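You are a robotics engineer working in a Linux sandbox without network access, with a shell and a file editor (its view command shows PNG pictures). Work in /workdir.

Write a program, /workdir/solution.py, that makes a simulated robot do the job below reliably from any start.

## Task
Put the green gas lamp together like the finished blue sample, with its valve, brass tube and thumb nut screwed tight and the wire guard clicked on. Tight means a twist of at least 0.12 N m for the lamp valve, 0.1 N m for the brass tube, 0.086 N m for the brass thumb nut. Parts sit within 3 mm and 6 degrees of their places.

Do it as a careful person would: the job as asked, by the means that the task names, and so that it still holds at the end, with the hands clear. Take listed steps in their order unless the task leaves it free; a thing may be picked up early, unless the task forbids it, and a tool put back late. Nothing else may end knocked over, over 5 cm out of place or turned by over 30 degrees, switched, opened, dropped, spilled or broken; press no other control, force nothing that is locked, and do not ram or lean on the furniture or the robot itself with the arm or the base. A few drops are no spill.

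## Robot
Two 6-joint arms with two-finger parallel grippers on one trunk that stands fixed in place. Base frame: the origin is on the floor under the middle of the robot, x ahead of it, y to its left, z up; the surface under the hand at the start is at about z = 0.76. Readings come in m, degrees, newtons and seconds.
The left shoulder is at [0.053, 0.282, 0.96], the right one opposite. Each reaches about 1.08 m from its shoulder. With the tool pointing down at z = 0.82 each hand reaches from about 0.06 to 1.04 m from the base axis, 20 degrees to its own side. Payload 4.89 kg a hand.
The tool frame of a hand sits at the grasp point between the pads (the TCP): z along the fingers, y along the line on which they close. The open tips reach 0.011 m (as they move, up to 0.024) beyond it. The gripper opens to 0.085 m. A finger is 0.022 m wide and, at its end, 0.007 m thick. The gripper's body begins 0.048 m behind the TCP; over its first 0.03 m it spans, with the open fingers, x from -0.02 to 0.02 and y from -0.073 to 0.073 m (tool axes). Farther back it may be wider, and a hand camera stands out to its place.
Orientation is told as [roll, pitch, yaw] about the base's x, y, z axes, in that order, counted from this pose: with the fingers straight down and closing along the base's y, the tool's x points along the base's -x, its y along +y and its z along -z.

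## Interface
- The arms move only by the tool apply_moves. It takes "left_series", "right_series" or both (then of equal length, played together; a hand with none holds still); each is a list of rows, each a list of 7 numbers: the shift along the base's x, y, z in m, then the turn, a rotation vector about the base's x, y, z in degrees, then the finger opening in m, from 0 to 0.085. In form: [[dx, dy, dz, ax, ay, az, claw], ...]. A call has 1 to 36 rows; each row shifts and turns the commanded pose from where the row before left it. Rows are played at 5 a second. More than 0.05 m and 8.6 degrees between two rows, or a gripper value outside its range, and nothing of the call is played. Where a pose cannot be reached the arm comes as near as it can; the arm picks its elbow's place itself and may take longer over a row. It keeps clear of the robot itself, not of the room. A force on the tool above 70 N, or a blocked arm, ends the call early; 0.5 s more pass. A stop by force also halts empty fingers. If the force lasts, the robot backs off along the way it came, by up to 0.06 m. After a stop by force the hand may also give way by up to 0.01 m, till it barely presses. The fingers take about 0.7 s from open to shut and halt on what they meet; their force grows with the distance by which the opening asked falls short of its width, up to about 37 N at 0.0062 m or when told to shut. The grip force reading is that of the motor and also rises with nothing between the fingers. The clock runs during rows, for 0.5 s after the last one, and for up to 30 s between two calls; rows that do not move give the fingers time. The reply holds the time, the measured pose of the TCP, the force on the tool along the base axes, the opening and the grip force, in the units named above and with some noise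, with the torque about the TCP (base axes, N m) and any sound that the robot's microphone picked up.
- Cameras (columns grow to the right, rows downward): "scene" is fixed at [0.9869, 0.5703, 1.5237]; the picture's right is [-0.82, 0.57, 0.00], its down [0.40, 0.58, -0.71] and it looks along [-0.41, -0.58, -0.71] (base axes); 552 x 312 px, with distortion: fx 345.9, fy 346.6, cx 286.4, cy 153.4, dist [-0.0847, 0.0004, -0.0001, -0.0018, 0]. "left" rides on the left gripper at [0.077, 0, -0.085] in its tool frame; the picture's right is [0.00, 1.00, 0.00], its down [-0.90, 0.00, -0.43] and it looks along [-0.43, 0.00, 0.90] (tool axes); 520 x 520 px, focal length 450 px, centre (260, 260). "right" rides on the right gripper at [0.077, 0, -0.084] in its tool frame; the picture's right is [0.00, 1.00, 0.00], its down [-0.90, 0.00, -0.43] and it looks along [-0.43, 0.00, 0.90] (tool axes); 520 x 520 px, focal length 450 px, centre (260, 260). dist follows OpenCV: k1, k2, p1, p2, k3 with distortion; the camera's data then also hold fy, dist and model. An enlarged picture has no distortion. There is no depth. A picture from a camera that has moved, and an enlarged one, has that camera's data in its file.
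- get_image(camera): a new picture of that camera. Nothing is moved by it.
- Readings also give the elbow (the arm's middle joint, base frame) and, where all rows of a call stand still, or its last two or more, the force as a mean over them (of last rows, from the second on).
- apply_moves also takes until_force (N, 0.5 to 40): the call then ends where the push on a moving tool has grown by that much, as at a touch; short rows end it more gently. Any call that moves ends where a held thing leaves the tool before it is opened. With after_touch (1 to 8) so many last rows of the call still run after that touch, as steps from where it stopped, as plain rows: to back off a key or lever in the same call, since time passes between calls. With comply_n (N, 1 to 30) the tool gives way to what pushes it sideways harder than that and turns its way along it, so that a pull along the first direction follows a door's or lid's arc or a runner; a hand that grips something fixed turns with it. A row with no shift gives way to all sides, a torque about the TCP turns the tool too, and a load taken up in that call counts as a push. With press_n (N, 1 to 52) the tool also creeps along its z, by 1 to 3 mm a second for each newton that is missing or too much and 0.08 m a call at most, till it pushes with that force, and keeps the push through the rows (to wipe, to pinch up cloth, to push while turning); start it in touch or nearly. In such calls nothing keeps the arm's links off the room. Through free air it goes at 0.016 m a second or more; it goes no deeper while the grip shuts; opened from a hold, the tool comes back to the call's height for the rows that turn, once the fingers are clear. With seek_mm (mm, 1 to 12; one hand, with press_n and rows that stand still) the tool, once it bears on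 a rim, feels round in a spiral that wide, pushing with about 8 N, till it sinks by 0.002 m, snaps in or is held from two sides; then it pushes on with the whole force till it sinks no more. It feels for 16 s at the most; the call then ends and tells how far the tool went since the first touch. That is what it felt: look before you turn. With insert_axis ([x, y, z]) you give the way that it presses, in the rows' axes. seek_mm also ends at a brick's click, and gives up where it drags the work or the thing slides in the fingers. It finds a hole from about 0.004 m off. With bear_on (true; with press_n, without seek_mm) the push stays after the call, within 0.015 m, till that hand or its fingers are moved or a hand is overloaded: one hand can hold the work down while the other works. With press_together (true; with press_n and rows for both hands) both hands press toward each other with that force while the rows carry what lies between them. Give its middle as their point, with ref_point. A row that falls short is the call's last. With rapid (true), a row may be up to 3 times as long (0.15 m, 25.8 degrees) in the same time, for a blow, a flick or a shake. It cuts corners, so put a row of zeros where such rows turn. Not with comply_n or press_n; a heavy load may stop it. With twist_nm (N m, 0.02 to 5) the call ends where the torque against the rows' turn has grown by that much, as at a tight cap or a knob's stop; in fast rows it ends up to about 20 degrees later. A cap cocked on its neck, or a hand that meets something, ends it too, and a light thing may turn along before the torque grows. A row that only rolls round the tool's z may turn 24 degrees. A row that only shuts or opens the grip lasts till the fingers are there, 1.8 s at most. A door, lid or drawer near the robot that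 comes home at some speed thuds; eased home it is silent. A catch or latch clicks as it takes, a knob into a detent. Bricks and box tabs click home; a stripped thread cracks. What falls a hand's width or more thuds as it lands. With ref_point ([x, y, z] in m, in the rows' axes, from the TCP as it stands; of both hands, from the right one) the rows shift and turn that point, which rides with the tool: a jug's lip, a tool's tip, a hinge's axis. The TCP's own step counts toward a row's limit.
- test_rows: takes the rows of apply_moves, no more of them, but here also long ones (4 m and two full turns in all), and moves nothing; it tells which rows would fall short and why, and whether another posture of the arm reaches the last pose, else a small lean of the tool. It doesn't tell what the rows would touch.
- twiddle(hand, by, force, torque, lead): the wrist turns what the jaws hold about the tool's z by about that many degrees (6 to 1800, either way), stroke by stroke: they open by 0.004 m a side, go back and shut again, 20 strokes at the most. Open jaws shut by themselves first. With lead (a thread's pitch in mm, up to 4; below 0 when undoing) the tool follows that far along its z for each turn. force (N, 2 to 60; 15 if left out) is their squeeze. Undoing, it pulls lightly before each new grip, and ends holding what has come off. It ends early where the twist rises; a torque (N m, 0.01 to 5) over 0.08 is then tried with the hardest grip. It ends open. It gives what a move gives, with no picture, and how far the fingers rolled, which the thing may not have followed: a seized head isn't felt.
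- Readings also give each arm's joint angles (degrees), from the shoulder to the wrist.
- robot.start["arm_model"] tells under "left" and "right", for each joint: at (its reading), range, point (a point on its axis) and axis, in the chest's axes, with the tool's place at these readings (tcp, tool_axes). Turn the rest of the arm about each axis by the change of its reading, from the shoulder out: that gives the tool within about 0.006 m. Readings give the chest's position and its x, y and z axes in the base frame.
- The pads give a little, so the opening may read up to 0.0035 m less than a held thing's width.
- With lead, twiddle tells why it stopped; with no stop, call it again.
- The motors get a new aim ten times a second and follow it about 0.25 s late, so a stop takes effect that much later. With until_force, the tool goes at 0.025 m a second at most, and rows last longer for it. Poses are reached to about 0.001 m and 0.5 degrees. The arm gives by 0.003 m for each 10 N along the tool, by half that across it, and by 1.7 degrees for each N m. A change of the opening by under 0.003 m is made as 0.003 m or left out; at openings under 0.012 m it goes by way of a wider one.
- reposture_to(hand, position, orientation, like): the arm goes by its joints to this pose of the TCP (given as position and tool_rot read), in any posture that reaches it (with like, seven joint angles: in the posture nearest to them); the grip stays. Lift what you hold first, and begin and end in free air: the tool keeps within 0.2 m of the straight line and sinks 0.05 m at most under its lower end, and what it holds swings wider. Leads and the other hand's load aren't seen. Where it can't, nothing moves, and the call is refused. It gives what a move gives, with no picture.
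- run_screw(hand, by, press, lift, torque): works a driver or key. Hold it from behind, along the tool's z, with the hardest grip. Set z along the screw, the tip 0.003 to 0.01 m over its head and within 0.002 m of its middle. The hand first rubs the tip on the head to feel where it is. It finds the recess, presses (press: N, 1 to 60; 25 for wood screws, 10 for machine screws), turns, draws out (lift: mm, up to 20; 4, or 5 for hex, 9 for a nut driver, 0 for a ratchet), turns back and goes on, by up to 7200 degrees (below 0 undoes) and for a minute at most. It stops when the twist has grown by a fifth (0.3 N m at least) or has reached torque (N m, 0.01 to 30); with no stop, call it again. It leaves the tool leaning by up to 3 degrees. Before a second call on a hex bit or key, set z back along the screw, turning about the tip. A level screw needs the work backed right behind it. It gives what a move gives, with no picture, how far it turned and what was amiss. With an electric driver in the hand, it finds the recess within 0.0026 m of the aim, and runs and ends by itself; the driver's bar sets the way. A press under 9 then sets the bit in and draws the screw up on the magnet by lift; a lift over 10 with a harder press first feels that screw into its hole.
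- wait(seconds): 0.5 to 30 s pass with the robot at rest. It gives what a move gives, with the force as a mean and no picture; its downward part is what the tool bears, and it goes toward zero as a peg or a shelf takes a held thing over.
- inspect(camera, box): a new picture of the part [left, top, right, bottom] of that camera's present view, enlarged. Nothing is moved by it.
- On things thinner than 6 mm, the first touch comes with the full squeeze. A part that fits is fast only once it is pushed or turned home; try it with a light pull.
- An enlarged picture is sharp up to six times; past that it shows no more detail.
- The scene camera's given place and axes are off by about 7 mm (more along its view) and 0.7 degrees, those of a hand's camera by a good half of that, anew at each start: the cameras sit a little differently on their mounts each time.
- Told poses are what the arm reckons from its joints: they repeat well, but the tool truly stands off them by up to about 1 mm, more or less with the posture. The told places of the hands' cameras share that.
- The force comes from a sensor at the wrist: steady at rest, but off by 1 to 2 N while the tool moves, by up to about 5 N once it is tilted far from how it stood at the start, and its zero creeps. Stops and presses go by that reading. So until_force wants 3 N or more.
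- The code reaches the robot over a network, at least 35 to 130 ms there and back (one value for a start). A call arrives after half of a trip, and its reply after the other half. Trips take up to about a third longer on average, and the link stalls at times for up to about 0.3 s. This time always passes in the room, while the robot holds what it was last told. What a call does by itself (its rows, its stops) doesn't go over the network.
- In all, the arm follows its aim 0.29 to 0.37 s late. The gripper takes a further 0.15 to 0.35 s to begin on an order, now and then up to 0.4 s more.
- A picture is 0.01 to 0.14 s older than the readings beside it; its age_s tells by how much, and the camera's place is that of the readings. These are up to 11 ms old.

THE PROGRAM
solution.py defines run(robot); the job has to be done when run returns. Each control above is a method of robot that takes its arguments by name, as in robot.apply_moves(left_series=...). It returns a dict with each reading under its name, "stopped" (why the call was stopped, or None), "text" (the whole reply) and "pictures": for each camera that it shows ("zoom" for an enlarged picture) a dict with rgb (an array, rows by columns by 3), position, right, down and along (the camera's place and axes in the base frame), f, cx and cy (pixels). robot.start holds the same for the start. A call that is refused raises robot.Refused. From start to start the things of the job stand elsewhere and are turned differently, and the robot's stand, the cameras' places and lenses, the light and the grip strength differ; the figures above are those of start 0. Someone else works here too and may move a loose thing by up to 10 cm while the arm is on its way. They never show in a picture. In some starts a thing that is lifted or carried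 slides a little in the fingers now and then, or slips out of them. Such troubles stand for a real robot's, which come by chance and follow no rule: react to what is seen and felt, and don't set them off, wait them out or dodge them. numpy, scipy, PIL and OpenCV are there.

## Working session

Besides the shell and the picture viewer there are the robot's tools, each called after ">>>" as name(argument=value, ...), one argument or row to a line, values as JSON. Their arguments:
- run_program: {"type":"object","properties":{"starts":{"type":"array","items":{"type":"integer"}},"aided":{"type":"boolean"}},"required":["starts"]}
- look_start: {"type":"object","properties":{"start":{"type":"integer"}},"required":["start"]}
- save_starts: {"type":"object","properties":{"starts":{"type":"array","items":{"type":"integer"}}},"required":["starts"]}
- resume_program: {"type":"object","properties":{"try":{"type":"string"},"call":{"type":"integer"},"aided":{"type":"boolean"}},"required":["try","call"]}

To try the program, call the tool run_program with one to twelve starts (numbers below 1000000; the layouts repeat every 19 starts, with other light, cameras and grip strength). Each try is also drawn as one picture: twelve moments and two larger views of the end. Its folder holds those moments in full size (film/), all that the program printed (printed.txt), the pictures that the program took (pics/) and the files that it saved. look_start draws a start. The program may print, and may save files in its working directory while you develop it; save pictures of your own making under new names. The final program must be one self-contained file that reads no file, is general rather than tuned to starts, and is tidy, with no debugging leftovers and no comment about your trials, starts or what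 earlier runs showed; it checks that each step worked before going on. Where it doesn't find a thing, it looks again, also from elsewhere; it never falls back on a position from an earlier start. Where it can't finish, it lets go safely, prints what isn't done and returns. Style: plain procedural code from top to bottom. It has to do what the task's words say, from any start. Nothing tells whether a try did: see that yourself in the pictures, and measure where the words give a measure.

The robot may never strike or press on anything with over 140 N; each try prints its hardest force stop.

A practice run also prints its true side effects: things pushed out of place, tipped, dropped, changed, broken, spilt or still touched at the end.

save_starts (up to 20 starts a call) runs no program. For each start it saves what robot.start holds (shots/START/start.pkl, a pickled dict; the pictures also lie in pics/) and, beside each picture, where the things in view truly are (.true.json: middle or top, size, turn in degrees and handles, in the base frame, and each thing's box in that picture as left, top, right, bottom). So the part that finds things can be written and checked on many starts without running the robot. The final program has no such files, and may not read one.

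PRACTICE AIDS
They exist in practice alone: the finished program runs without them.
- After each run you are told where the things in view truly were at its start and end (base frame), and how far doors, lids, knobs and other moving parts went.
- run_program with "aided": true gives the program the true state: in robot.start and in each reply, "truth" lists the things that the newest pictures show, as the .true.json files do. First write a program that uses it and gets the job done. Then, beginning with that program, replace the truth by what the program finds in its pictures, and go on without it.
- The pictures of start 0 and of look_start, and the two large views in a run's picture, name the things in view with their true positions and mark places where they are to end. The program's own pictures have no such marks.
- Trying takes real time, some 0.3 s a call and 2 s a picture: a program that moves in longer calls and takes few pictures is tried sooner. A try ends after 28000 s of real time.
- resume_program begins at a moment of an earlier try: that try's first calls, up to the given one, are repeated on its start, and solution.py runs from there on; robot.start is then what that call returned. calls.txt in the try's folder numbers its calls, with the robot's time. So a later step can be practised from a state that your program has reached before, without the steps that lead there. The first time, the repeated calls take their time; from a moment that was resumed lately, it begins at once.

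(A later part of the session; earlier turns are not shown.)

```bash
cd /workdir && for s in 81 82 83 84 85 86 87 88; do echo "== $s"; grep -hE "UNDO|turn_tight ->" runs/054_start$s/log.txt | cut -c1-200; done; cat dev/dbg.py | head -120
```

```text
== 81
[179  520.4]   turn_tight -> 0.045 zero -0.005 proud 2.1
[193  564.7]   turn_tight -> 0.187 zero -0.007 proud 0.8
[213  595.4] UNDO valve 0.14 0.13 0.08 0.08 0.04 0.03 0.00 0.02 0.00 yaws -90/-15 -90/11
[229  623.4]   turn_tight -> 0.195 zero -0.005 proud 0.0
[313  851.4]   turn_tight -> 0.145 zero 0.005 proud 0.9
[333  882.2] UNDO tube 0.08 0.05 0.02 0.02 0.03 0.01 0.02 0.03 0.03 yaws -90/-17/7 -90/-17/34
[348  909.3]   turn_tight -> 0.165 zero 0.005 proud 0.0
[534 1348.2]   turn_tight -> 0.012 zero -0.002 proud 2.1
[553 1404.0]   turn_tight -> 0.158 zero 0.002 proud 0.7
[573 1435.9] UNDO nut 0.11 0.08 0.05 0.01 0.01 0.00 0.01 0.01 0.01 yaws -90/-23/0/-110 -90/-23/0/-83
[590 1466.9]   turn_tight -> 0.155 zero 0.005 proud 0.0
== 82
[182  480.8]   turn_tight -> 0.018 zero 0.002 proud 0.9
[192  507.1]   turn_tight -> 0.198 zero 0.002 proud 0.8
[212  538.4] UNDO valve 0.19 0.17 0.15 0.11 0.11 0.07 0.05 0.00 0.02 yaws -19/-22 -19/5
[229  568.3]   turn_tight -> 0.215 zero 0.015 proud 0.0
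[341  871.8]   turn_tight -> 0.145 zero 0.005 proud 0.9
[361  903.0] UNDO tube 0.09 0.09 0.04 0.01 0.01 -0.01 0.01 0.01 0.01 yaws -19/-21/59 -19/-21/83
[375  928.6]   turn_tight -> 0.160 zero 0.010 proud 0.0
[560 1376.8]   turn_tight -> 0.178 zero 0.002 proud 0.0
[580 1411.2] UNDO nut 0.10 0.10 0.11 0.10 0.06 0.02 0.00 0.01 0.00 yaws -19/-24/56/135 -19/-24/56/154
[595 1437.8]   turn_tight -> 0.155 zero -0.015 proud 0.0
== 83
[204  552.1]   turn_tight -> 0.043 zero -0.023 proud 3.3
[223  607.9]   turn_tight -> 0.182 zero -0.022 proud 0.7
[243  638.3] UNDO valve 0.16 0.16 0.14 0.12 0.08 0.06 0.05 0.03 0.03 yaws -100/119 -100/146
[260  670.1]   turn_tight -> 0.220 zero -0.030 proud 0.0
[347  904.0]   turn_tight -> 0.147 zero -0.037 proud 0.9
[367  933.7] UNDO tube 0.07 0.10 0.08 0.01 0.01 -0.02 0.02 0.02 0.02 yaws -100/115/-25 -100/111/25
[383  965.5]   turn_tight -> 0.155 zero -0.045 proud 0.0
[569 1425.2]   turn_tight -> 0.172 zero -0.052 proud 0.0
[589 1459.2] UNDO nut 0.16 0.15 0.13 0.11 0.11 0.11 0.06 0.07 0.05 yaws -101/111/-29/-116 -101/136/-4/-89
[605 1486.6]   turn_tight -> 0.160 zero -0.060 proud 0.0
== 84
[166  468.8]   turn_tight -> 0.222 zero -0.012 proud 0.9
[186  501.0] UNDO valve 0.19 0.17 0.13 0.11 0.10 0.03 0.03 0.04 0.03 yaws 46/-33 46/-6
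[202  530.1]   turn_tight -> 0.195 zero -0.005 proud 0.0
[284  746.7]   turn_tight -> 0.150 zero -0.020 proud 0.9
[304  778.0] UNDO tube 0.09 0.06 0.02 0.02 0.02 0.02 0.02 0.02 0.02 yaws 46/-33/-79 46/-33/-53
[320  807.5]   turn_tight -> 0.185 zero -0.015 proud 0.0
[504 1235.6]   turn_tight -> 0.010 zero -0.010 proud 4.8
[542 1356.5]   turn_tight -> 0.152 zero -0.012 proud 0.6
[562 1387.3] UNDO nut 0.10 0.07 0.03 0.02 0.02 0.01 0.02 0.01 0.01 yaws 45/-41/-89/2 45/-41/-89/29
[577 1415.1]   turn_tight -> 0.180 zero -0.010 proud 0.0
== 85
[198  536.0]   turn_tight -> 0.037 zero -0.027 proud 0.9
[213  577.4]   turn_tight -> 0.200 zero -0.020 proud 0.0
[233  612.8] UNDO valve 0.20 0.18 0.14 0.14 0.11 0.07 0.05 0.02 0.03 yaws 90/-118 90/-91
[250  642.2]   turn_tight -> 0.220 zero -0.020 proud 0.0
[330  841.4]   turn_tight -> 0.048 zero -0.038 proud 1.9
[345  883.2]   turn_tight -> 0.157 zero -0.037 proud 0.5
[365  915.0] UNDO tube 0.13 0.11 0.06 0.03 0.01 0.03 0.03 0.03 0.02 yaws 90/-120/-74 90/-120/-49
[379  940.5]   turn_tight -> 0.145 zero -0.035 proud 0.0
[566 1395.0]   turn_tight -> 0.175 zero -0.035 proud 0.1
[586 1430.3] UNDO nut 0.11 0.07 0.02 0.05 0.01 0.03 0.02 0.00 -0.01 yaws 90/-123/-76/161 90/-122/-75/-173
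[603 1461.3]   turn_tight -> 0.180 zero -0.040 proud 0.0
== 86
[160  450.3]   turn_tight -> 0.192 zero 0.008 proud 0.9
[180  481.9] UNDO valve 0.18 0.17 0.13 0.10 0.08 0.05 0.04 0.03 0.00 yaws 87/-19 87/8
[197  511.8]   turn_tight -> 0.220 zero 0.010 proud 0.0
[295  759.2]   turn_tight -> 0.143 zero 0.007 proud 0.9
[315  790.2] UNDO tube 0.06 0.05 0.00 0.02 0.01 -0.01 0.01 0.00 0.00 yaws 87/-24/-16 87/-24/11
[329  815.9]   turn_tight -> 0.160 zero 0.010 proud 0.0
[521 1286.4]   turn_tight -> 0.157 zero -0.027 proud 0.1
[541 1320.8] UNDO nut 0.05 0.01 0.02 0.03 0.02 0.02 0.03 0.04 0.03 yaws 87/-25/-16/-39 87/-25/-11/-12
[559 1351.5]   turn_tight -> 0.210 zero -0.030 proud 0.0
== 87
[231  748.6]   turn_tight -> 0.037 zero 0.003 proud 3.3
[252  821.4]   turn_tight -> 0.212 zero -0.002 proud 0.6
[272  852.5] UNDO valve 0.16 0.15 0.13 0.10 0.08 0.05 0.02 0.03 0.03 yaws -1/167 -1/-166
[288  882.6]   turn_tight -> 0.205 zero 0.015 proud 0.0
[389 1137.4]   turn_tight -> 0.152 zero 0.018 proud 0.7
[409 1169.0] UNDO tube 0.13 0.08 0.04 0.03 0.02 0.03 0.03 0.03 0.03 yaws -6/162/-10 -6/162/15
[425 1199.1]   turn_tight -> 0.165 zero 0.015 proud 0.0
[591 1601.8]   turn_tight -> 0.013 zero 0.007 proud 3.4
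[623 1692.5]   turn_tight -> 0.162 zero -0.002 proud 0.5
[643 1724.2] UNDO nut 0.12 0.08 0.05 0.04 0.03 0.03 0.03 0.04 0.04 yaws -6/160/-12/-160 -6/160/-12/-133
[658 1753.0]   turn_tight -> 0.155 zero -0.005 proud 0.0
== 88
[187  515.4]   turn_tight -> 0.040 zero 0.000 proud 0.9
[202  560.0]   turn_tight -> 0.200 zero 0.010 proud 0.0
[222  593.5] UNDO valve 0.19 0.16 0.13 0.11 0.09 0.05 0.01 0.01 0.00 yaws -35/49 -35/75
[238  621.2]   turn_tight -> 0.180 zero 0.020 proud 0.0
[324  843.0]   turn_tight -> 0.037 zero 0.003 proud 0.9
[334  860.0]   turn_tight -> 0.037 zero 0.013 proud 0.0
[344  875.5]   turn_tight -> 0.028 zero 0.022 proud 0.0
[351  885.4]   turn_tight -> 0.188 zero 0.022 proud 0.0
[371  918.7] UNDO tube 0.11 0.07 0.02 0.02 -0.03 0.01 0.03 0.02 0.03 yaws -36/44/-18 -36/44/9
[386  945.8]   turn_tight -> 0.180 zero 0.000 proud 0.0
[559 1350.7]   turn_tight -> 0.040 zero -0.000 proud 2.1
[583 1417.7]   turn_tight -> 0.170 zero 0.010 proud 0.0
[603 1452.0] UNDO nut 0.15 0.10 0.12 0.08 0.07 0.05 0.02 -0.01 0.01 yaws -36/44/-18/179 -36/49/-12/-155
[619 1480.1]   turn_tight -> 0.155 zero 0.005 proud 0.0
[650 1551.2]   turn_tight -> 0.155 zero -0.005 proud 0.0
[670 1585.7] UNDO nut 0.06 0.08 0.08 0.07 0.05 0.06 0.02 0.01 0.01 yaws -36/44/-25/171 -36/68/1/-162
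[691 1621.4]   turn_tight -> 0.180 zero 0.000 proud 0.0


# ---- DEBUG
import pickle, base64, time as _time, traceback
np.set_printoptions(precision=4,suppress=True,linewidth=200)
DBG=SimpleNamespace(calls=0,shot=0,step=0,truth={},f=None,skip=0,stop=None,state=None,t0=_time.time())
NAMES={'green gas cartridge':'cartridge','glass holder':'holder','clay burner':'burner','gas mantle':'mantle','lamp glass':'glass','green lamp hood':'hood','lamp valve':'valve','brass tube':'tube','wire guard':'guard','brass thumb nut':'nut','finished blue gas lamp':'sample'}
def log(*a):
    if DBG.f is None: DBG.f=open('log.txt','w')
    print('[%3d %6.1f]'%(DBG.calls,now.reading['t']),*a,file=DBG.f,flush=True)
class Proxy:
    def __init__(s,r): s.r=r; s.start=r.start; s.Refused=r.Refused
    def __getattr__(s,k):
        def f(**a):
            DBG.calls+=1; r=getattr(s.r,k)(**a)
            for t in r.get('truth') or []: DBG.truth[NAMES.get(t['name'],t['name'])]=t
            if k in('apply_moves','twiddle'):
                ex=[l for l in r['text'].split('\n') if l and not l.startswith(('left','right','chest','t:'))]
                h=a.get('hand') or ('left' if 'left_series' in a else 'right')
                if ex or 'press_n' in a or 'twist_nm' in a: log('    ',k,h[0],{q:v for q,v in a.items() if 'series' not in q and q!='hand'},r[h+'_position'],'yaw',r[h+'_tool_rot'][2],'F',r[h+'_ft_force'],'T',r[h+'_torque'],'w',r[h+'_grip_width'],' / '.join(ex).replace('the force on the tool changed by as much as was asked','TOUCH')[:(60 if 'as was asked' in r['text'] and 'heard' not in r['text'] else 400)])
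            if k=='wait': log('     wait',r['left_torque'][2],r['right_torque'][2])
            return r
        return f
def overlay(view,name,pose):
    DBG.shot+=1
    img=view['rgb'][:,:,::-1].copy()
    for p in edges_in(view,name,pose)[1]: cv2.circle(img,tuple(np.round(p*4).astype(int)),4,(0,255,255),-1,cv2.LINE_AA,2)
    for k in ('fingers','screened'):
        cs,_=cv2.findContours(view[k].astype(np.uint8),cv2.RETR_LIST,cv2.CHAIN_APPROX_SIMPLE); cv2.drawContours(img,cs,-1,(255,0,255),1)
    cv2.imwrite('o%03d_%s.jpg'%(DBG.shot,name),img)
_refine=refine; DBG.fits=[]
def refine(views,name,pose,*a,**k):
    p,m=_refine(views,name,pose,*a,**k)
    if 'hues' not in views[0]: DBG.fits.append((views[0],name,p,m))
    return p,m
def _looks(fn):
    g=globals()[fn]
    def w(h,name,pose,*a):
        DBG.fits=[]; r='-'; t0=_time.process_time()
        try: r=g(h,name,pose,*a); return r
        finally:
            if DBG.fits:
                q,DBG.fits=DBG.fits,[]; v,n,p,m=max(q,key=lambda e:e[3]); overlay(v,n,p); t=DBG.truth.get(n)
                log('   o%03d %s %s'%(DBG.shot,fn,n),r if fn=='shows_at' else '',p[0],'d',((middle_of(n,p)-middle_of(n,pose))*1000).round(1),turn_between(pose[1],p[1]).round(0),'m',' '.join('%.2f'%e[3] for e in q)[:40],'cpu %.1f'%(_time.process_time()-t0),('true %s tilt %s'%(t['centre'],t['tilt'])) if t else '')
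    globals()[fn]=w
for _f in ('measure','shows_at','sighting'): _looks(_f)
def _trace(fn,fmt,after=None):
    g=globals()[fn]
    def w(*a,**k):
        if fmt: log(' ',fn,fmt(*a,**k))
        r=g(*a,**k)
        if after: log(' ',fn,'->',after(r,*a,**k))
        return r
    w.__name__=fn; globals()[fn]=w
_pp=lambda p:'%s tilt %.0f head %.0f'%(p[0].round(3),tilt_of(p),np.degrees(np.arctan2(p[1][1,2 if is_lying(p) else 0],p[1][0,2 if is_lying(p) else 0])))
_trace('pick',lambda h,n,g:'%s %s %s lean %.0f'%(h,n,_pp(now.things[n]),180-tilt_of(tool_for(now.things[n],g[1]))),lambda r,h,n,g:'%s w %.1f'%(r,width(h)*1000))
_trace('push',lambda h,n,a,b:'%s %s %s by %s lean %.0f'%(h,n,_pp(now.things[n]),((b[0]-a[0])*1000).round(),180-tilt_of(a)),lambda r,h,n,a,b:_pp(now.things[n]) if n in now.things else 'lost')
_trace('set_down',lambda h,p:_pp(p))
_ch=check_hold
def check_hold(h):
    a=now.load[h][1]; DBG.fits=[]
    try: r=_ch(h)
    finally: q,DBG.fits=DBG.fits,[]
    b=now.load[h][1]; v,n,p,m=next((e for e in q if np.allclose(compose(tool(h),b)[0],e[2][0])),max(q,key=lambda e:e[3])); overlay(v,n,p); t=DBG.truth.get(n)
    log('  o%03d check_hold'%DBG.shot,n,r,'m',np.round([e[3] for e in q],2),'moved',((b[0]-a[0])*1000).round(1),'rot',turn_between(a[1],b[1]).round(1),'held',(b[0]*1000).round(1),'fit',p[0],('true %s tilt %s'%(t['centre'],t['tilt'])) if t else ''); return r
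_trace('choose_spot',None,lambda r:'%s from %s blocking %s'%(r,now.things['cartridge'][0],in_the_way(r)))
_trace('touch_table',None,lambda r,h:'%s rise %.2f'%(h,now.rise[h]*1000))
_trace('calibrate',None,lambda r,h:'%s %s %s'%(h,(now.mount[h][0]*1000).round(2),Rotation.from_matrix(now.mount[h][1]).as_rotvec(degrees=True).round(2)))
_yaws=lambda *a:' '.join('%s %s'%(n,DBG.truth[n]['yaw']) for n in now.built if n in DBG.truth)
_trace('turn_tight',None,lambda r,h,a,z:'%.3f zero %.3f proud %.1f'%(r,z,now.proud*1000)); _trace('is_on_lamp',None,lambda r,n:r); _trace('tighten',lambda n:n+' '+_yaws(),_yaws); _trace('put_on',lambda n:n); _trace('empty_hands',lambda:'')
_sv=side_views
def side_views():
    v=_sv(); DBG.nv=getattr(DBG,'nv',0)+1
    pickle.dump(([{k:x[k] for k in x if k!='image'} for x in v],{k:x for k,x in now.__dict__.items() if k not in('robot','reading')},DBG.truth.get('mantle')),open('side%d.pkl'%DBG.nv,'wb'))
    for i,x in enumerate(v): cv2.imwrite('side%d_%d.jpg'%(DBG.nv,i),x['rgb'][:,:,::-1])
    return v
_ma=match_at; DBG.ms=[]
def match_at(*a):
    r=_ma(*a); DBG.ms.append(r); return r
_lm=lean_of_mantle
def lean_of_mantle():
    DBG.ms=[]; r='-'; t0=_time.process_time()
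    try: r=_lm(); return r
    finally: log('  lean_of_mantle',r,'cpu %.0f'%(_time.process_time()-t0),np.round(DBG.ms[:2],2),' '.join('%.0f'%(50*(a+b)) for a,b in zip(DBG.ms[2::2],DBG.ms[3::2])),'true',(DBG.truth.get('mantle') or {}).get('centre'),(DBG.truth.get('mantle') or {}).get('tilt'))
_trace('rock_lamp',lambda t,d:'%s %s %s'%(t,d,_yaws()),lambda *a:_yaws())
_feel=feel
def feel(hand,pose,force,step=0.002):
    r=_feel(hand,pose,force,step); log('    feel',r,'left',((tool(hand)[0]-pose[0])*1000).round(2)); return r
_locate=locate
def locate(views,wanted):
    th=_locate(views,wanted); DBG.ns=getattr(DBG,'ns',0)+1
    for i,v in enumerate(views): cv2.imwrite('s%d_%d.jpg'%(DBG.ns,i),v['rgb'][:,:,::-1])
    pickle.dump(([{k:v[k] for k in ('at','axes','f','centre','rgb','tool','opening')}|dict(fingers=v['fingers']>0) for v in views],wanted,list(now.built),dict(DBG.truth)),open('survey%d.pkl'%DBG.ns,'wb'))
    log('  table',np.array(now.table),' | '.join('%s %s%s'%(n,(middle_of(n,p)[:2]*1000).round().astype(int),' L'*int(is_lying(p))+(' err %.0f'%(gap(middle_of(n,p),DBG.truth[n]['centre'])*1000) if n in DBG.truth and n in ORDER else '')) for n,p in th.items()))
    return th
_lsq=least_squares
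def least_squares(f,x,**k):
    r=_lsq(f,x,**k); DBG.res=r.fun[6:].reshape(-1,3)/[1,1,.04]; DBG.x=r.x; return r
_trace('calibrate',None,lambda r,h:'shift %s rot %s res %s depth %s'%((DBG.x[:3]*1000).round(1),np.degrees(DBG.x[3:6]).round(2),np.abs(DBG.res[:,:2]).mean(0).round(2),DBG.res[:,2].round(1)))
_persist=persist
def persist(step,*a):
    DBG.step+=1
    if DBG.step<DBG.skip: return
    if DBG.step==DBG.skip:
        now.__dict__.update(pickle.loads(base64.b64decode(DBG.state)))
    pickle.dump(({k:v for k,v in now.__dict__.items() if k not in('robot','reading')},DBG.calls),open('state%02d.pkl'%DBG.step,'wb'))
    if DBG.stop and DBG.step>=DBG.stop: raise Setback('debug stop')
    log('STEP',DBG.step,step.__name__,a,'real %.0f'%(_time.time()-DBG.t0)); return _persist(step,*a)
_print=print
def print(*a,**k):
    _print(*a,**k)
    if 'file' not in k:
        log('PRINT',*a); pickle.dump(({k:v for k,v in now.__dict__.items() if k not in('robot','reading')},DBG.calls),open('state%d.pkl'%(1000+DBG.calls),'wb'))
_run=run
def run(robot):
    try:
        _run(Proxy(robot))
        if DBG.truth:
            old=dict(DBG.truth); DBG.truth.clear(); now.robot.get_image(camera='scene'); c=np.array(DBG.truth.get('holder',old['holder'])['centre'])
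            log('FINAL',' | '.join('%s%s %s t%s'%(n,'' if n in DBG.truth else '(old)',np.round((np.array(t['centre'])-c)*1000).astype(int),t['tilt']) for n,t in (old|DBG.truth).items() if n in ORDER))
```

```bash
cd /workdir; cat src/60_handle.py
```

```text
# ---------------------------------------------------------------- ways to take hold of a part
# A grasp is (width, the part's pose in the tool frame).

# Standing: width, and height of the finger tips over the part's foot (mm).
TOP_GRIPS = dict(cartridge=(10.4, 97.3), valve=(32, 10), holder=(56.3, 5), tube=(17, 12.5), burner=(22, 2.5),
                 mantle=(20.7, 5), glass=(50, 44), guard=(17.8, 86), hood=(22, 11.5), nut=(21.7, 2.5))
# Lying: width, the pads' least distance from the foot, their depth under the axis (mm), and the
# range of the hand's slant toward the part's top (degrees).
SIDE_GRIPS = dict(valve=[(45.5, 3, 13, -40, 55)], tube=[(17, 3, 6, -40, 55)], burner=[(22, 2, 6, -40, 30)],
                  mantle=[(20.7, 3, 7, -40, 55), (20.7, 17, 7, -40, 20)], glass=[(50, 15, 15, -40, 40), (50, 45, 15, -40, 40)],
                  guard=[(17.8, 82.5, 11, 20, 30), (17.8, 82.5, 16, 40, 55), (64, 2, 16, -40, 30)],
                  nut=[(21.7, 2, 8.5, -40, 30)])
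# Lying, by the two ends: length and the pads' depth under the axis (mm).
END_GRIPS = dict(valve=(43, 13), tube=(35, 6), burner=(21, 8.5), mantle=(33, 7), nut=(13, 8.5))
# Upside down: width, and the height over the table at which the part is that wide (mm).
UPSET_GRIPS = dict(holder=(64.9, 13.5), hood=(75.9, 19.7), nut=(21.7, 10))
FRAIL = ("mantle", "glass")
TOPPLE = (-65, 45)  # to turn a part over, the hand takes it with the first lean and lets go with the second
SPARE = 0.014  # by how much the fingers open wider than the part


def top_grasps(name, pose, leans=(0,)):
    size, height = np.array(TOP_GRIPS[name]) * MM
    yaws = np.arange(-180, 180, 15)
    if name == "valve":
        yaws = np.degrees(np.arctan2(pose[1][1, 0], pose[1][0, 0])) + np.array([0, 15, -15, 180, 165, 195])
    for lean in leans:
        for yaw in yaws:
            axes = tool_axes(yaw, lean)
            tip = pose[0] + UP * height
            if lean:
                lower = axes[:, 0] * -np.sign(axes[2, 0])
                tip = tip + unit(lower * [1, 1, 0]) * min(0.3 * size, 0.006) - lower * PAD
            yield size, compose(invert((tip - axes[:, 2] * tip_length(size), axes)), pose)


def side_grasps(name, pose, slants):
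    along = pose[1][:, 2]
    across = unit(cross(UP, along))
    over = cross(along, across)
    aside = across * np.sign(across @ pose[1][:, 0]) * 0.0068 if name == "valve" else 0
    for slant in slants:
        sine, cosine = np.sin(np.radians(slant)), np.cos(np.radians(slant))
        z = -along * sine - over * cosine
        for size, start, depth, least, most in SIDE_GRIPS.get(name, []):
            tip = pose[0] + aside + along * (start * MM + PAD * cosine) + over * (PAD * abs(sine) - depth * MM)
            for y in (across, -across) if least <= slant <= most else ():
                at = tip - z * tip_length(size * MM), np.stack([cross(y, z), y, z], 1)
                yield size * MM, compose(invert(at), pose)


def pinch(pose, point, axes, size, depth):
    """The grasp that has point well inside the pads, whose lowest corner is depth under it."""
    lower = axes[:, 0] * -np.sign(axes[2, 0].round(3))
    margin = depth / (-axes[2, 2] - lower[2])
    tip = point + axes[:, 2] * margin + lower * (min(margin, PAD) - PAD)
    return size, compose(invert((tip - axes[:, 2] * tip_length(size), axes)), pose)


def end_grasps(name, pose):
    size, depth = np.array(END_GRIPS[name]) * MM
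    yaw = np.degrees(np.arctan2(pose[1][1, 2], pose[1][0, 2]))
    return [pinch(pose, pose[0] + pose[1][:, 2] * size / 2, tool_axes(yaw + side, lean), size, depth)
            for side in (-90, 90) for lean in (-45, -30, -15, 0, 15, 30, 45, 55)]


def upset_grasps(name, pose, leans):
    size, height = np.array(UPSET_GRIPS[name]) * MM
    return [pinch(pose, np.append(pose[0][:2], TABLE + height), tool_axes(yaw, lean), size, height - 0.003)
            for yaw in range(-180, 180, 15) for lean in leans]


def any_grasps(name, pose):
    if is_upset(pose):
        return upset_grasps(name, pose, (20, 0, -20, -40, TOPPLE[0]))
    if is_lying(pose):
        return list(side_grasps(name, pose, (-40, -20, 0, 20, 30, 40, 50))) + (end_grasps(name, pose) if name in END_GRIPS else [])
    return list(top_grasps(name, pose, (0, 10, 20, 30)))


def tool_for(pose, held):
    """Where the tool is when the part that it holds is at pose."""
    return compose(pose, invert(held))


def backed(pose, by):
    return shifted(pose, -pose[1][:, 2] * by)


def strain(hand, pose):
    """A small cost (as m of room) for postures near the joints' ends."""
    joints = joints_for(hand, pose)
    spare = np.minimum(joints - LIMITS[:, 0], LIMITS[:, 1] - joints)
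    return 0.004 * np.exp(-spare / 20).sum() + 2e-5 * abs(joints[5])


def sight(hand, pose, point, around):
    """The least room (m) between the posts and the camera's line of sight to a point."""
    eye = compose(pose, now.mount[hand])[0]
    return distances(point + np.linspace(0.15, 1, 10)[:, None] * (eye - point), around).min()


def ease_of(hand, grasp, pose, around):
    """How easily a hand comes to a part at pose or leaves it there, as m of room; None if it can't."""
    at, room = tool_for(pose, grasp[1]), 0.02
    for other in (at, backed(at, 0.07), shifted(at, UP * 0.04)):
        room = min(room, clearance(hand, other, grasp[0] + SPARE, around))
        if room < 0.005:
            return None
    seen = sight(hand, shifted(backed(at, 0.06), -at[1][:, 0] * 0.04), at[0] + at[1][:, 2] * 0.015, around)
    return (room - strain(hand, at) - 0.3 * max(0.02 - seen, 0) - 0.006 * np.hypot(*at[1][:2, 2])
            + now.chance.uniform(0, 0.003 * min(now.setbacks, 3)))


def ranked(grasps, pose, around):
    """(ease, hand, grasp) for all that have room, the best first."""
    found = [(ease_of(hand, grasp, pose, around), hand, grasp) for grasp in grasps for hand in SIDE]
    return best_first(entry for entry in found if entry[0] is not None)


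# ---------------------------------------------------------------- looking closely

KEYED = ("valve", "guard")  # parts that show how they are turned about their own axis
ROUND = dict(cartridge="nipple", valve="neck", guard="boss")  # pieces that look the same however the part is turned


def level_frame(pose):
    """Axes along and across a lying part, and up."""
    along = unit(pose[1][:, 2] * [1, 1, 0]) if is_lying(pose) else EX
    return np.stack([along, cross(UP, along), UP], 1)


def slack_of(name, pose):
    """How a part that rests on the table can be off, in its level frame."""
    keyed = 8 * (name in KEYED)
    return (3, 3, 0.3, keyed, 0.5, 5) if is_lying(pose) else (3, 3, 0.3, 0, 0, keyed)


def turned_about(name, pose, axis, degrees):
    """The pose turned about the part's middle."""
    axes = turn(axis, degrees) @ pose[1]
    return middle_of(name, pose) - axes[:, 2] * MIDDLE[name], axes


def flipped(name, pose):
    """The pose of a part that rests in the same place with its two ends changed over."""
    if is_lying(pose):
        return turned_about(name, pose, pose[1][:, 0], 180)
    return pose[0] + pose[1][:, 2] * UPSET[name] * MM, pose[1] @ turn(EX, 180)


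def fit_resting(view, name, pose, radius):
    """The pose of a part that is within radius of pose, at its height and turned a little, and how well it matches."""
    yaws = range(-15, 16, 3) if is_lying(pose) else range(-30, 31, 6) if name in KEYED else [0]
    starts = slides(view, name, [turned_about(name, pose, UP, yaw) for yaw in yaws], radius)
    found, match = best_of(refine([view], name, start, slack_of(name, start), level_frame(start)) for start, _ in starts[:4])
    return shifted(found, UP * (middle_of(name, pose) - middle_of(name, found))[2]), match


def measure(hand, name, pose, radius=0.01):
    """The exact pose of a part that is near pose, from an enlarged picture."""
    if name == "cartridge":
        return measure(hand, "nipple", pose, radius)
    view = close_view(hand, name, pose, radius)
    found, match = fit_resting(view, name, pose, radius)
    if name in (END_GRIPS if is_lying(pose) else UPSET) and pose[0][2] < TABLE + 0.04:
        reverse, rival = fit_resting(view, name, flipped(name, found), radius)
        if rival > match + (-0.04 if is_upset(pose) else 0.04):
            found, match = reverse, rival
    if match < (0.35 if name in now.built else 0.5):
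        raise Setback(f"the {name} doesn't show where it was")
    return found


def match_at(view, name, pose):
    """How well a part's outline matches the picture within 3 mm of pose."""
    middle = middle_of(name, pose)
    starts = [pose] + [start for start, _ in slides(view, name, [pose], 0.003, unit(middle - view["at"]))]
    found, match = best_of(refine([view], name, start, (1, 1, 2, 2, 2, 0)) for start in starts)
    return match * (np.linalg.norm(middle_of(name, found) - middle) < 0.003)


def shows_at(hand, name, pose):
    mark = ROUND.get(name, name) if not is_lying(pose) else name
    return match_at(close_view(hand, mark, pose), mark, pose) > 0.4


def look_pose(hand, pose, opening):
    """The pose shifted so that the camera looks more nearly along the fingers at what is under them."""
    around = posts()
    for by in (0.055, 0.04, 0.02):
        aside = shifted(pose, -pose[1][:, 0] * by)
        room = min(clearance(hand, between(pose, aside, share), opening, around) for share in (0.5, 1))
        if room > 0.006 and tip_height(aside, opening) > 0.01:
            return aside
    return pose


def holds(hand):
    return width(hand) > now.claw[hand] + 0.0015


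def check_hold(hand):
    """Measures how the part sits in the fingers, where it may have slid down; tells whether it shows there."""
    name, held = now.load[hand]
    if not holds(hand):
        raise Setback(f"the {name} has left the fingers")
    expected = compose(tool(hand), held)
    view = close_view(hand, name, shifted(expected, -UP * 0.004), 0.01)
    ray, frame = unit(middle_of(name, expected) - view["at"]), view["tool"][1]
    spin = (0.7, 1.5, 6 * (name in KEYED)) if abs(held[1][2, 2]) > 0.98 else (3, 3, 3)
    start, _ = slides(view, name, [expected], 0.003, ray)[0]
    pose, match = refine([view], name, start, (1.5, 1, 0.3, *spin), frame, prior=expected)
    lower = [shifted(expected, -UP * drop * MM) for drop in (1.5, 3, 5, 7, 9, 12, 15, 18, 21, 24, 28)]
    fits = [refine([view], name, start, (1.5, 1, 3, 2, 6, max(spin[2], 1)), frame, (2, 1.5, 1, 1, 0.6, 0.4, 0.3, 0.3), prior)
            for start, prior in slides(view, name, lower, 0.005, ray)[:4]]
    pose, match = best_of(fits + [(pose, match + 0.05)])
    if match > 0.45:
        now.load[hand] = name, compose(invert(view["tool"]), pose)
    return match > 0.45


# ---------------------------------------------------------------- picking up and setting down

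def come_to(hand, name, at, back):
    """Brings the open fingers round a part, along the tool's axis."""
    glide(hand, line(now.aim[hand], backed(at, back), 0.02) + line(backed(at, back), backed(at, min(back, 0.04)), 0.01))
    if feel(hand, at, 5, 0.004) and np.linalg.norm(tool(hand)[0] - at[0]) > 2.5 * MM:
        raise Setback(f"the fingers met something on their way to the {name}")


def grip(hand, name, size):
    set_claw(hand, size - 0.005 if name in FRAIL else 0)
    if not -0.0035 < width(hand) - size < 0.002:
        raise Setback(f"the fingers shut to {width(hand) / MM:.0f} mm on the {name}")


def pick(hand, name, grasp):
    """Looks closely and takes the part; tells False, with the hand empty, if the grasp doesn't suit how it really lies."""
    size, held = grasp
    back, planned = 0.07 if name in ("glass", "guard") else 0.06, now.things[name]
    travel(hand, look_pose(hand, backed(tool_for(planned, held), back), size + SPARE), size + SPARE)
    pose = now.things[name] = measure(hand, name, planned)
    at = tool_for(pose, held)
    if pose[1][:, 2] @ planned[1][:, 2] < 0.9 or min(clearance(hand, backed(at, by), size + SPARE, posts(name)) for by in (0, back)) < 0.002:
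        return False
    come_to(hand, name, at, back)
    if not shows_at(hand, name, pose):
        raise Setback(f"the {name} isn't between the fingers")
    grip(hand, name, size)
    place, axes = compose(invert(tool(hand)), pose)
    now.load[hand], now.taken = (name, (np.array([place[0], held[0][1], place[2]]), axes)), now.things.pop(name)
    move(hand, shifted(now.aim[hand], UP * (0.009 if name == "cartridge" else 0.03)), 0.006)
    return True


def let_go(hand, back=0.06):
    now.load[hand] = None
    set_claw(hand, width(hand) + SPARE)
    move(hand, backed(now.aim[hand], back), 0.012)


def lower_and_let_go(hand):
    """Puts down a part right where it is, however it hangs in the fingers."""
    feel(hand, shifted(now.aim[hand], -UP * max(tip_height(now.aim[hand], width(hand) + SPARE) - 0.003, 0)), 4)
    let_go(hand)


def set_down(hand, pose):
    name = now.load[hand][0]

    def tool_at(height):
        return shifted(tool_for(pose, now.load[hand][1]), UP * height)

    if name == "cartridge":
        move(hand, tool_at(0.009), 0.008)
    else:
        travel(hand, tool_at(0.035))
        if check_hold(hand):
            glide(hand, line(now.aim[hand], tool_at(0.012), 0.006), until_force=10)
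    if not feel(hand, tool_at(-0.012), 4, 0.0012):
        lower_and_let_go(hand)
        raise Setback(f"the {name} didn't touch the table where it should have")
    if name != "cartridge" and tool(hand)[0][2] > tool_at(0.008)[0][2] and check_hold(hand) and tool(hand)[0][2] > tool_at(0.008)[0][2]:
        now.clutter.append((*pose[0][:2], 0.05, TABLE + 0.01))
        raise Setback(f"the {name} met something on its way to the table")
    now.things[name] = pose
    let_go(hand)
    if name == "cartridge":
        now.things[name] = measure(hand, name, pose)
    elif 20 < tilt_of(pose) < 80:
        survey()
    elif not shows_at(hand, name, pose):
        raise Setback(f"the {name} hasn't stayed where it was put")
```

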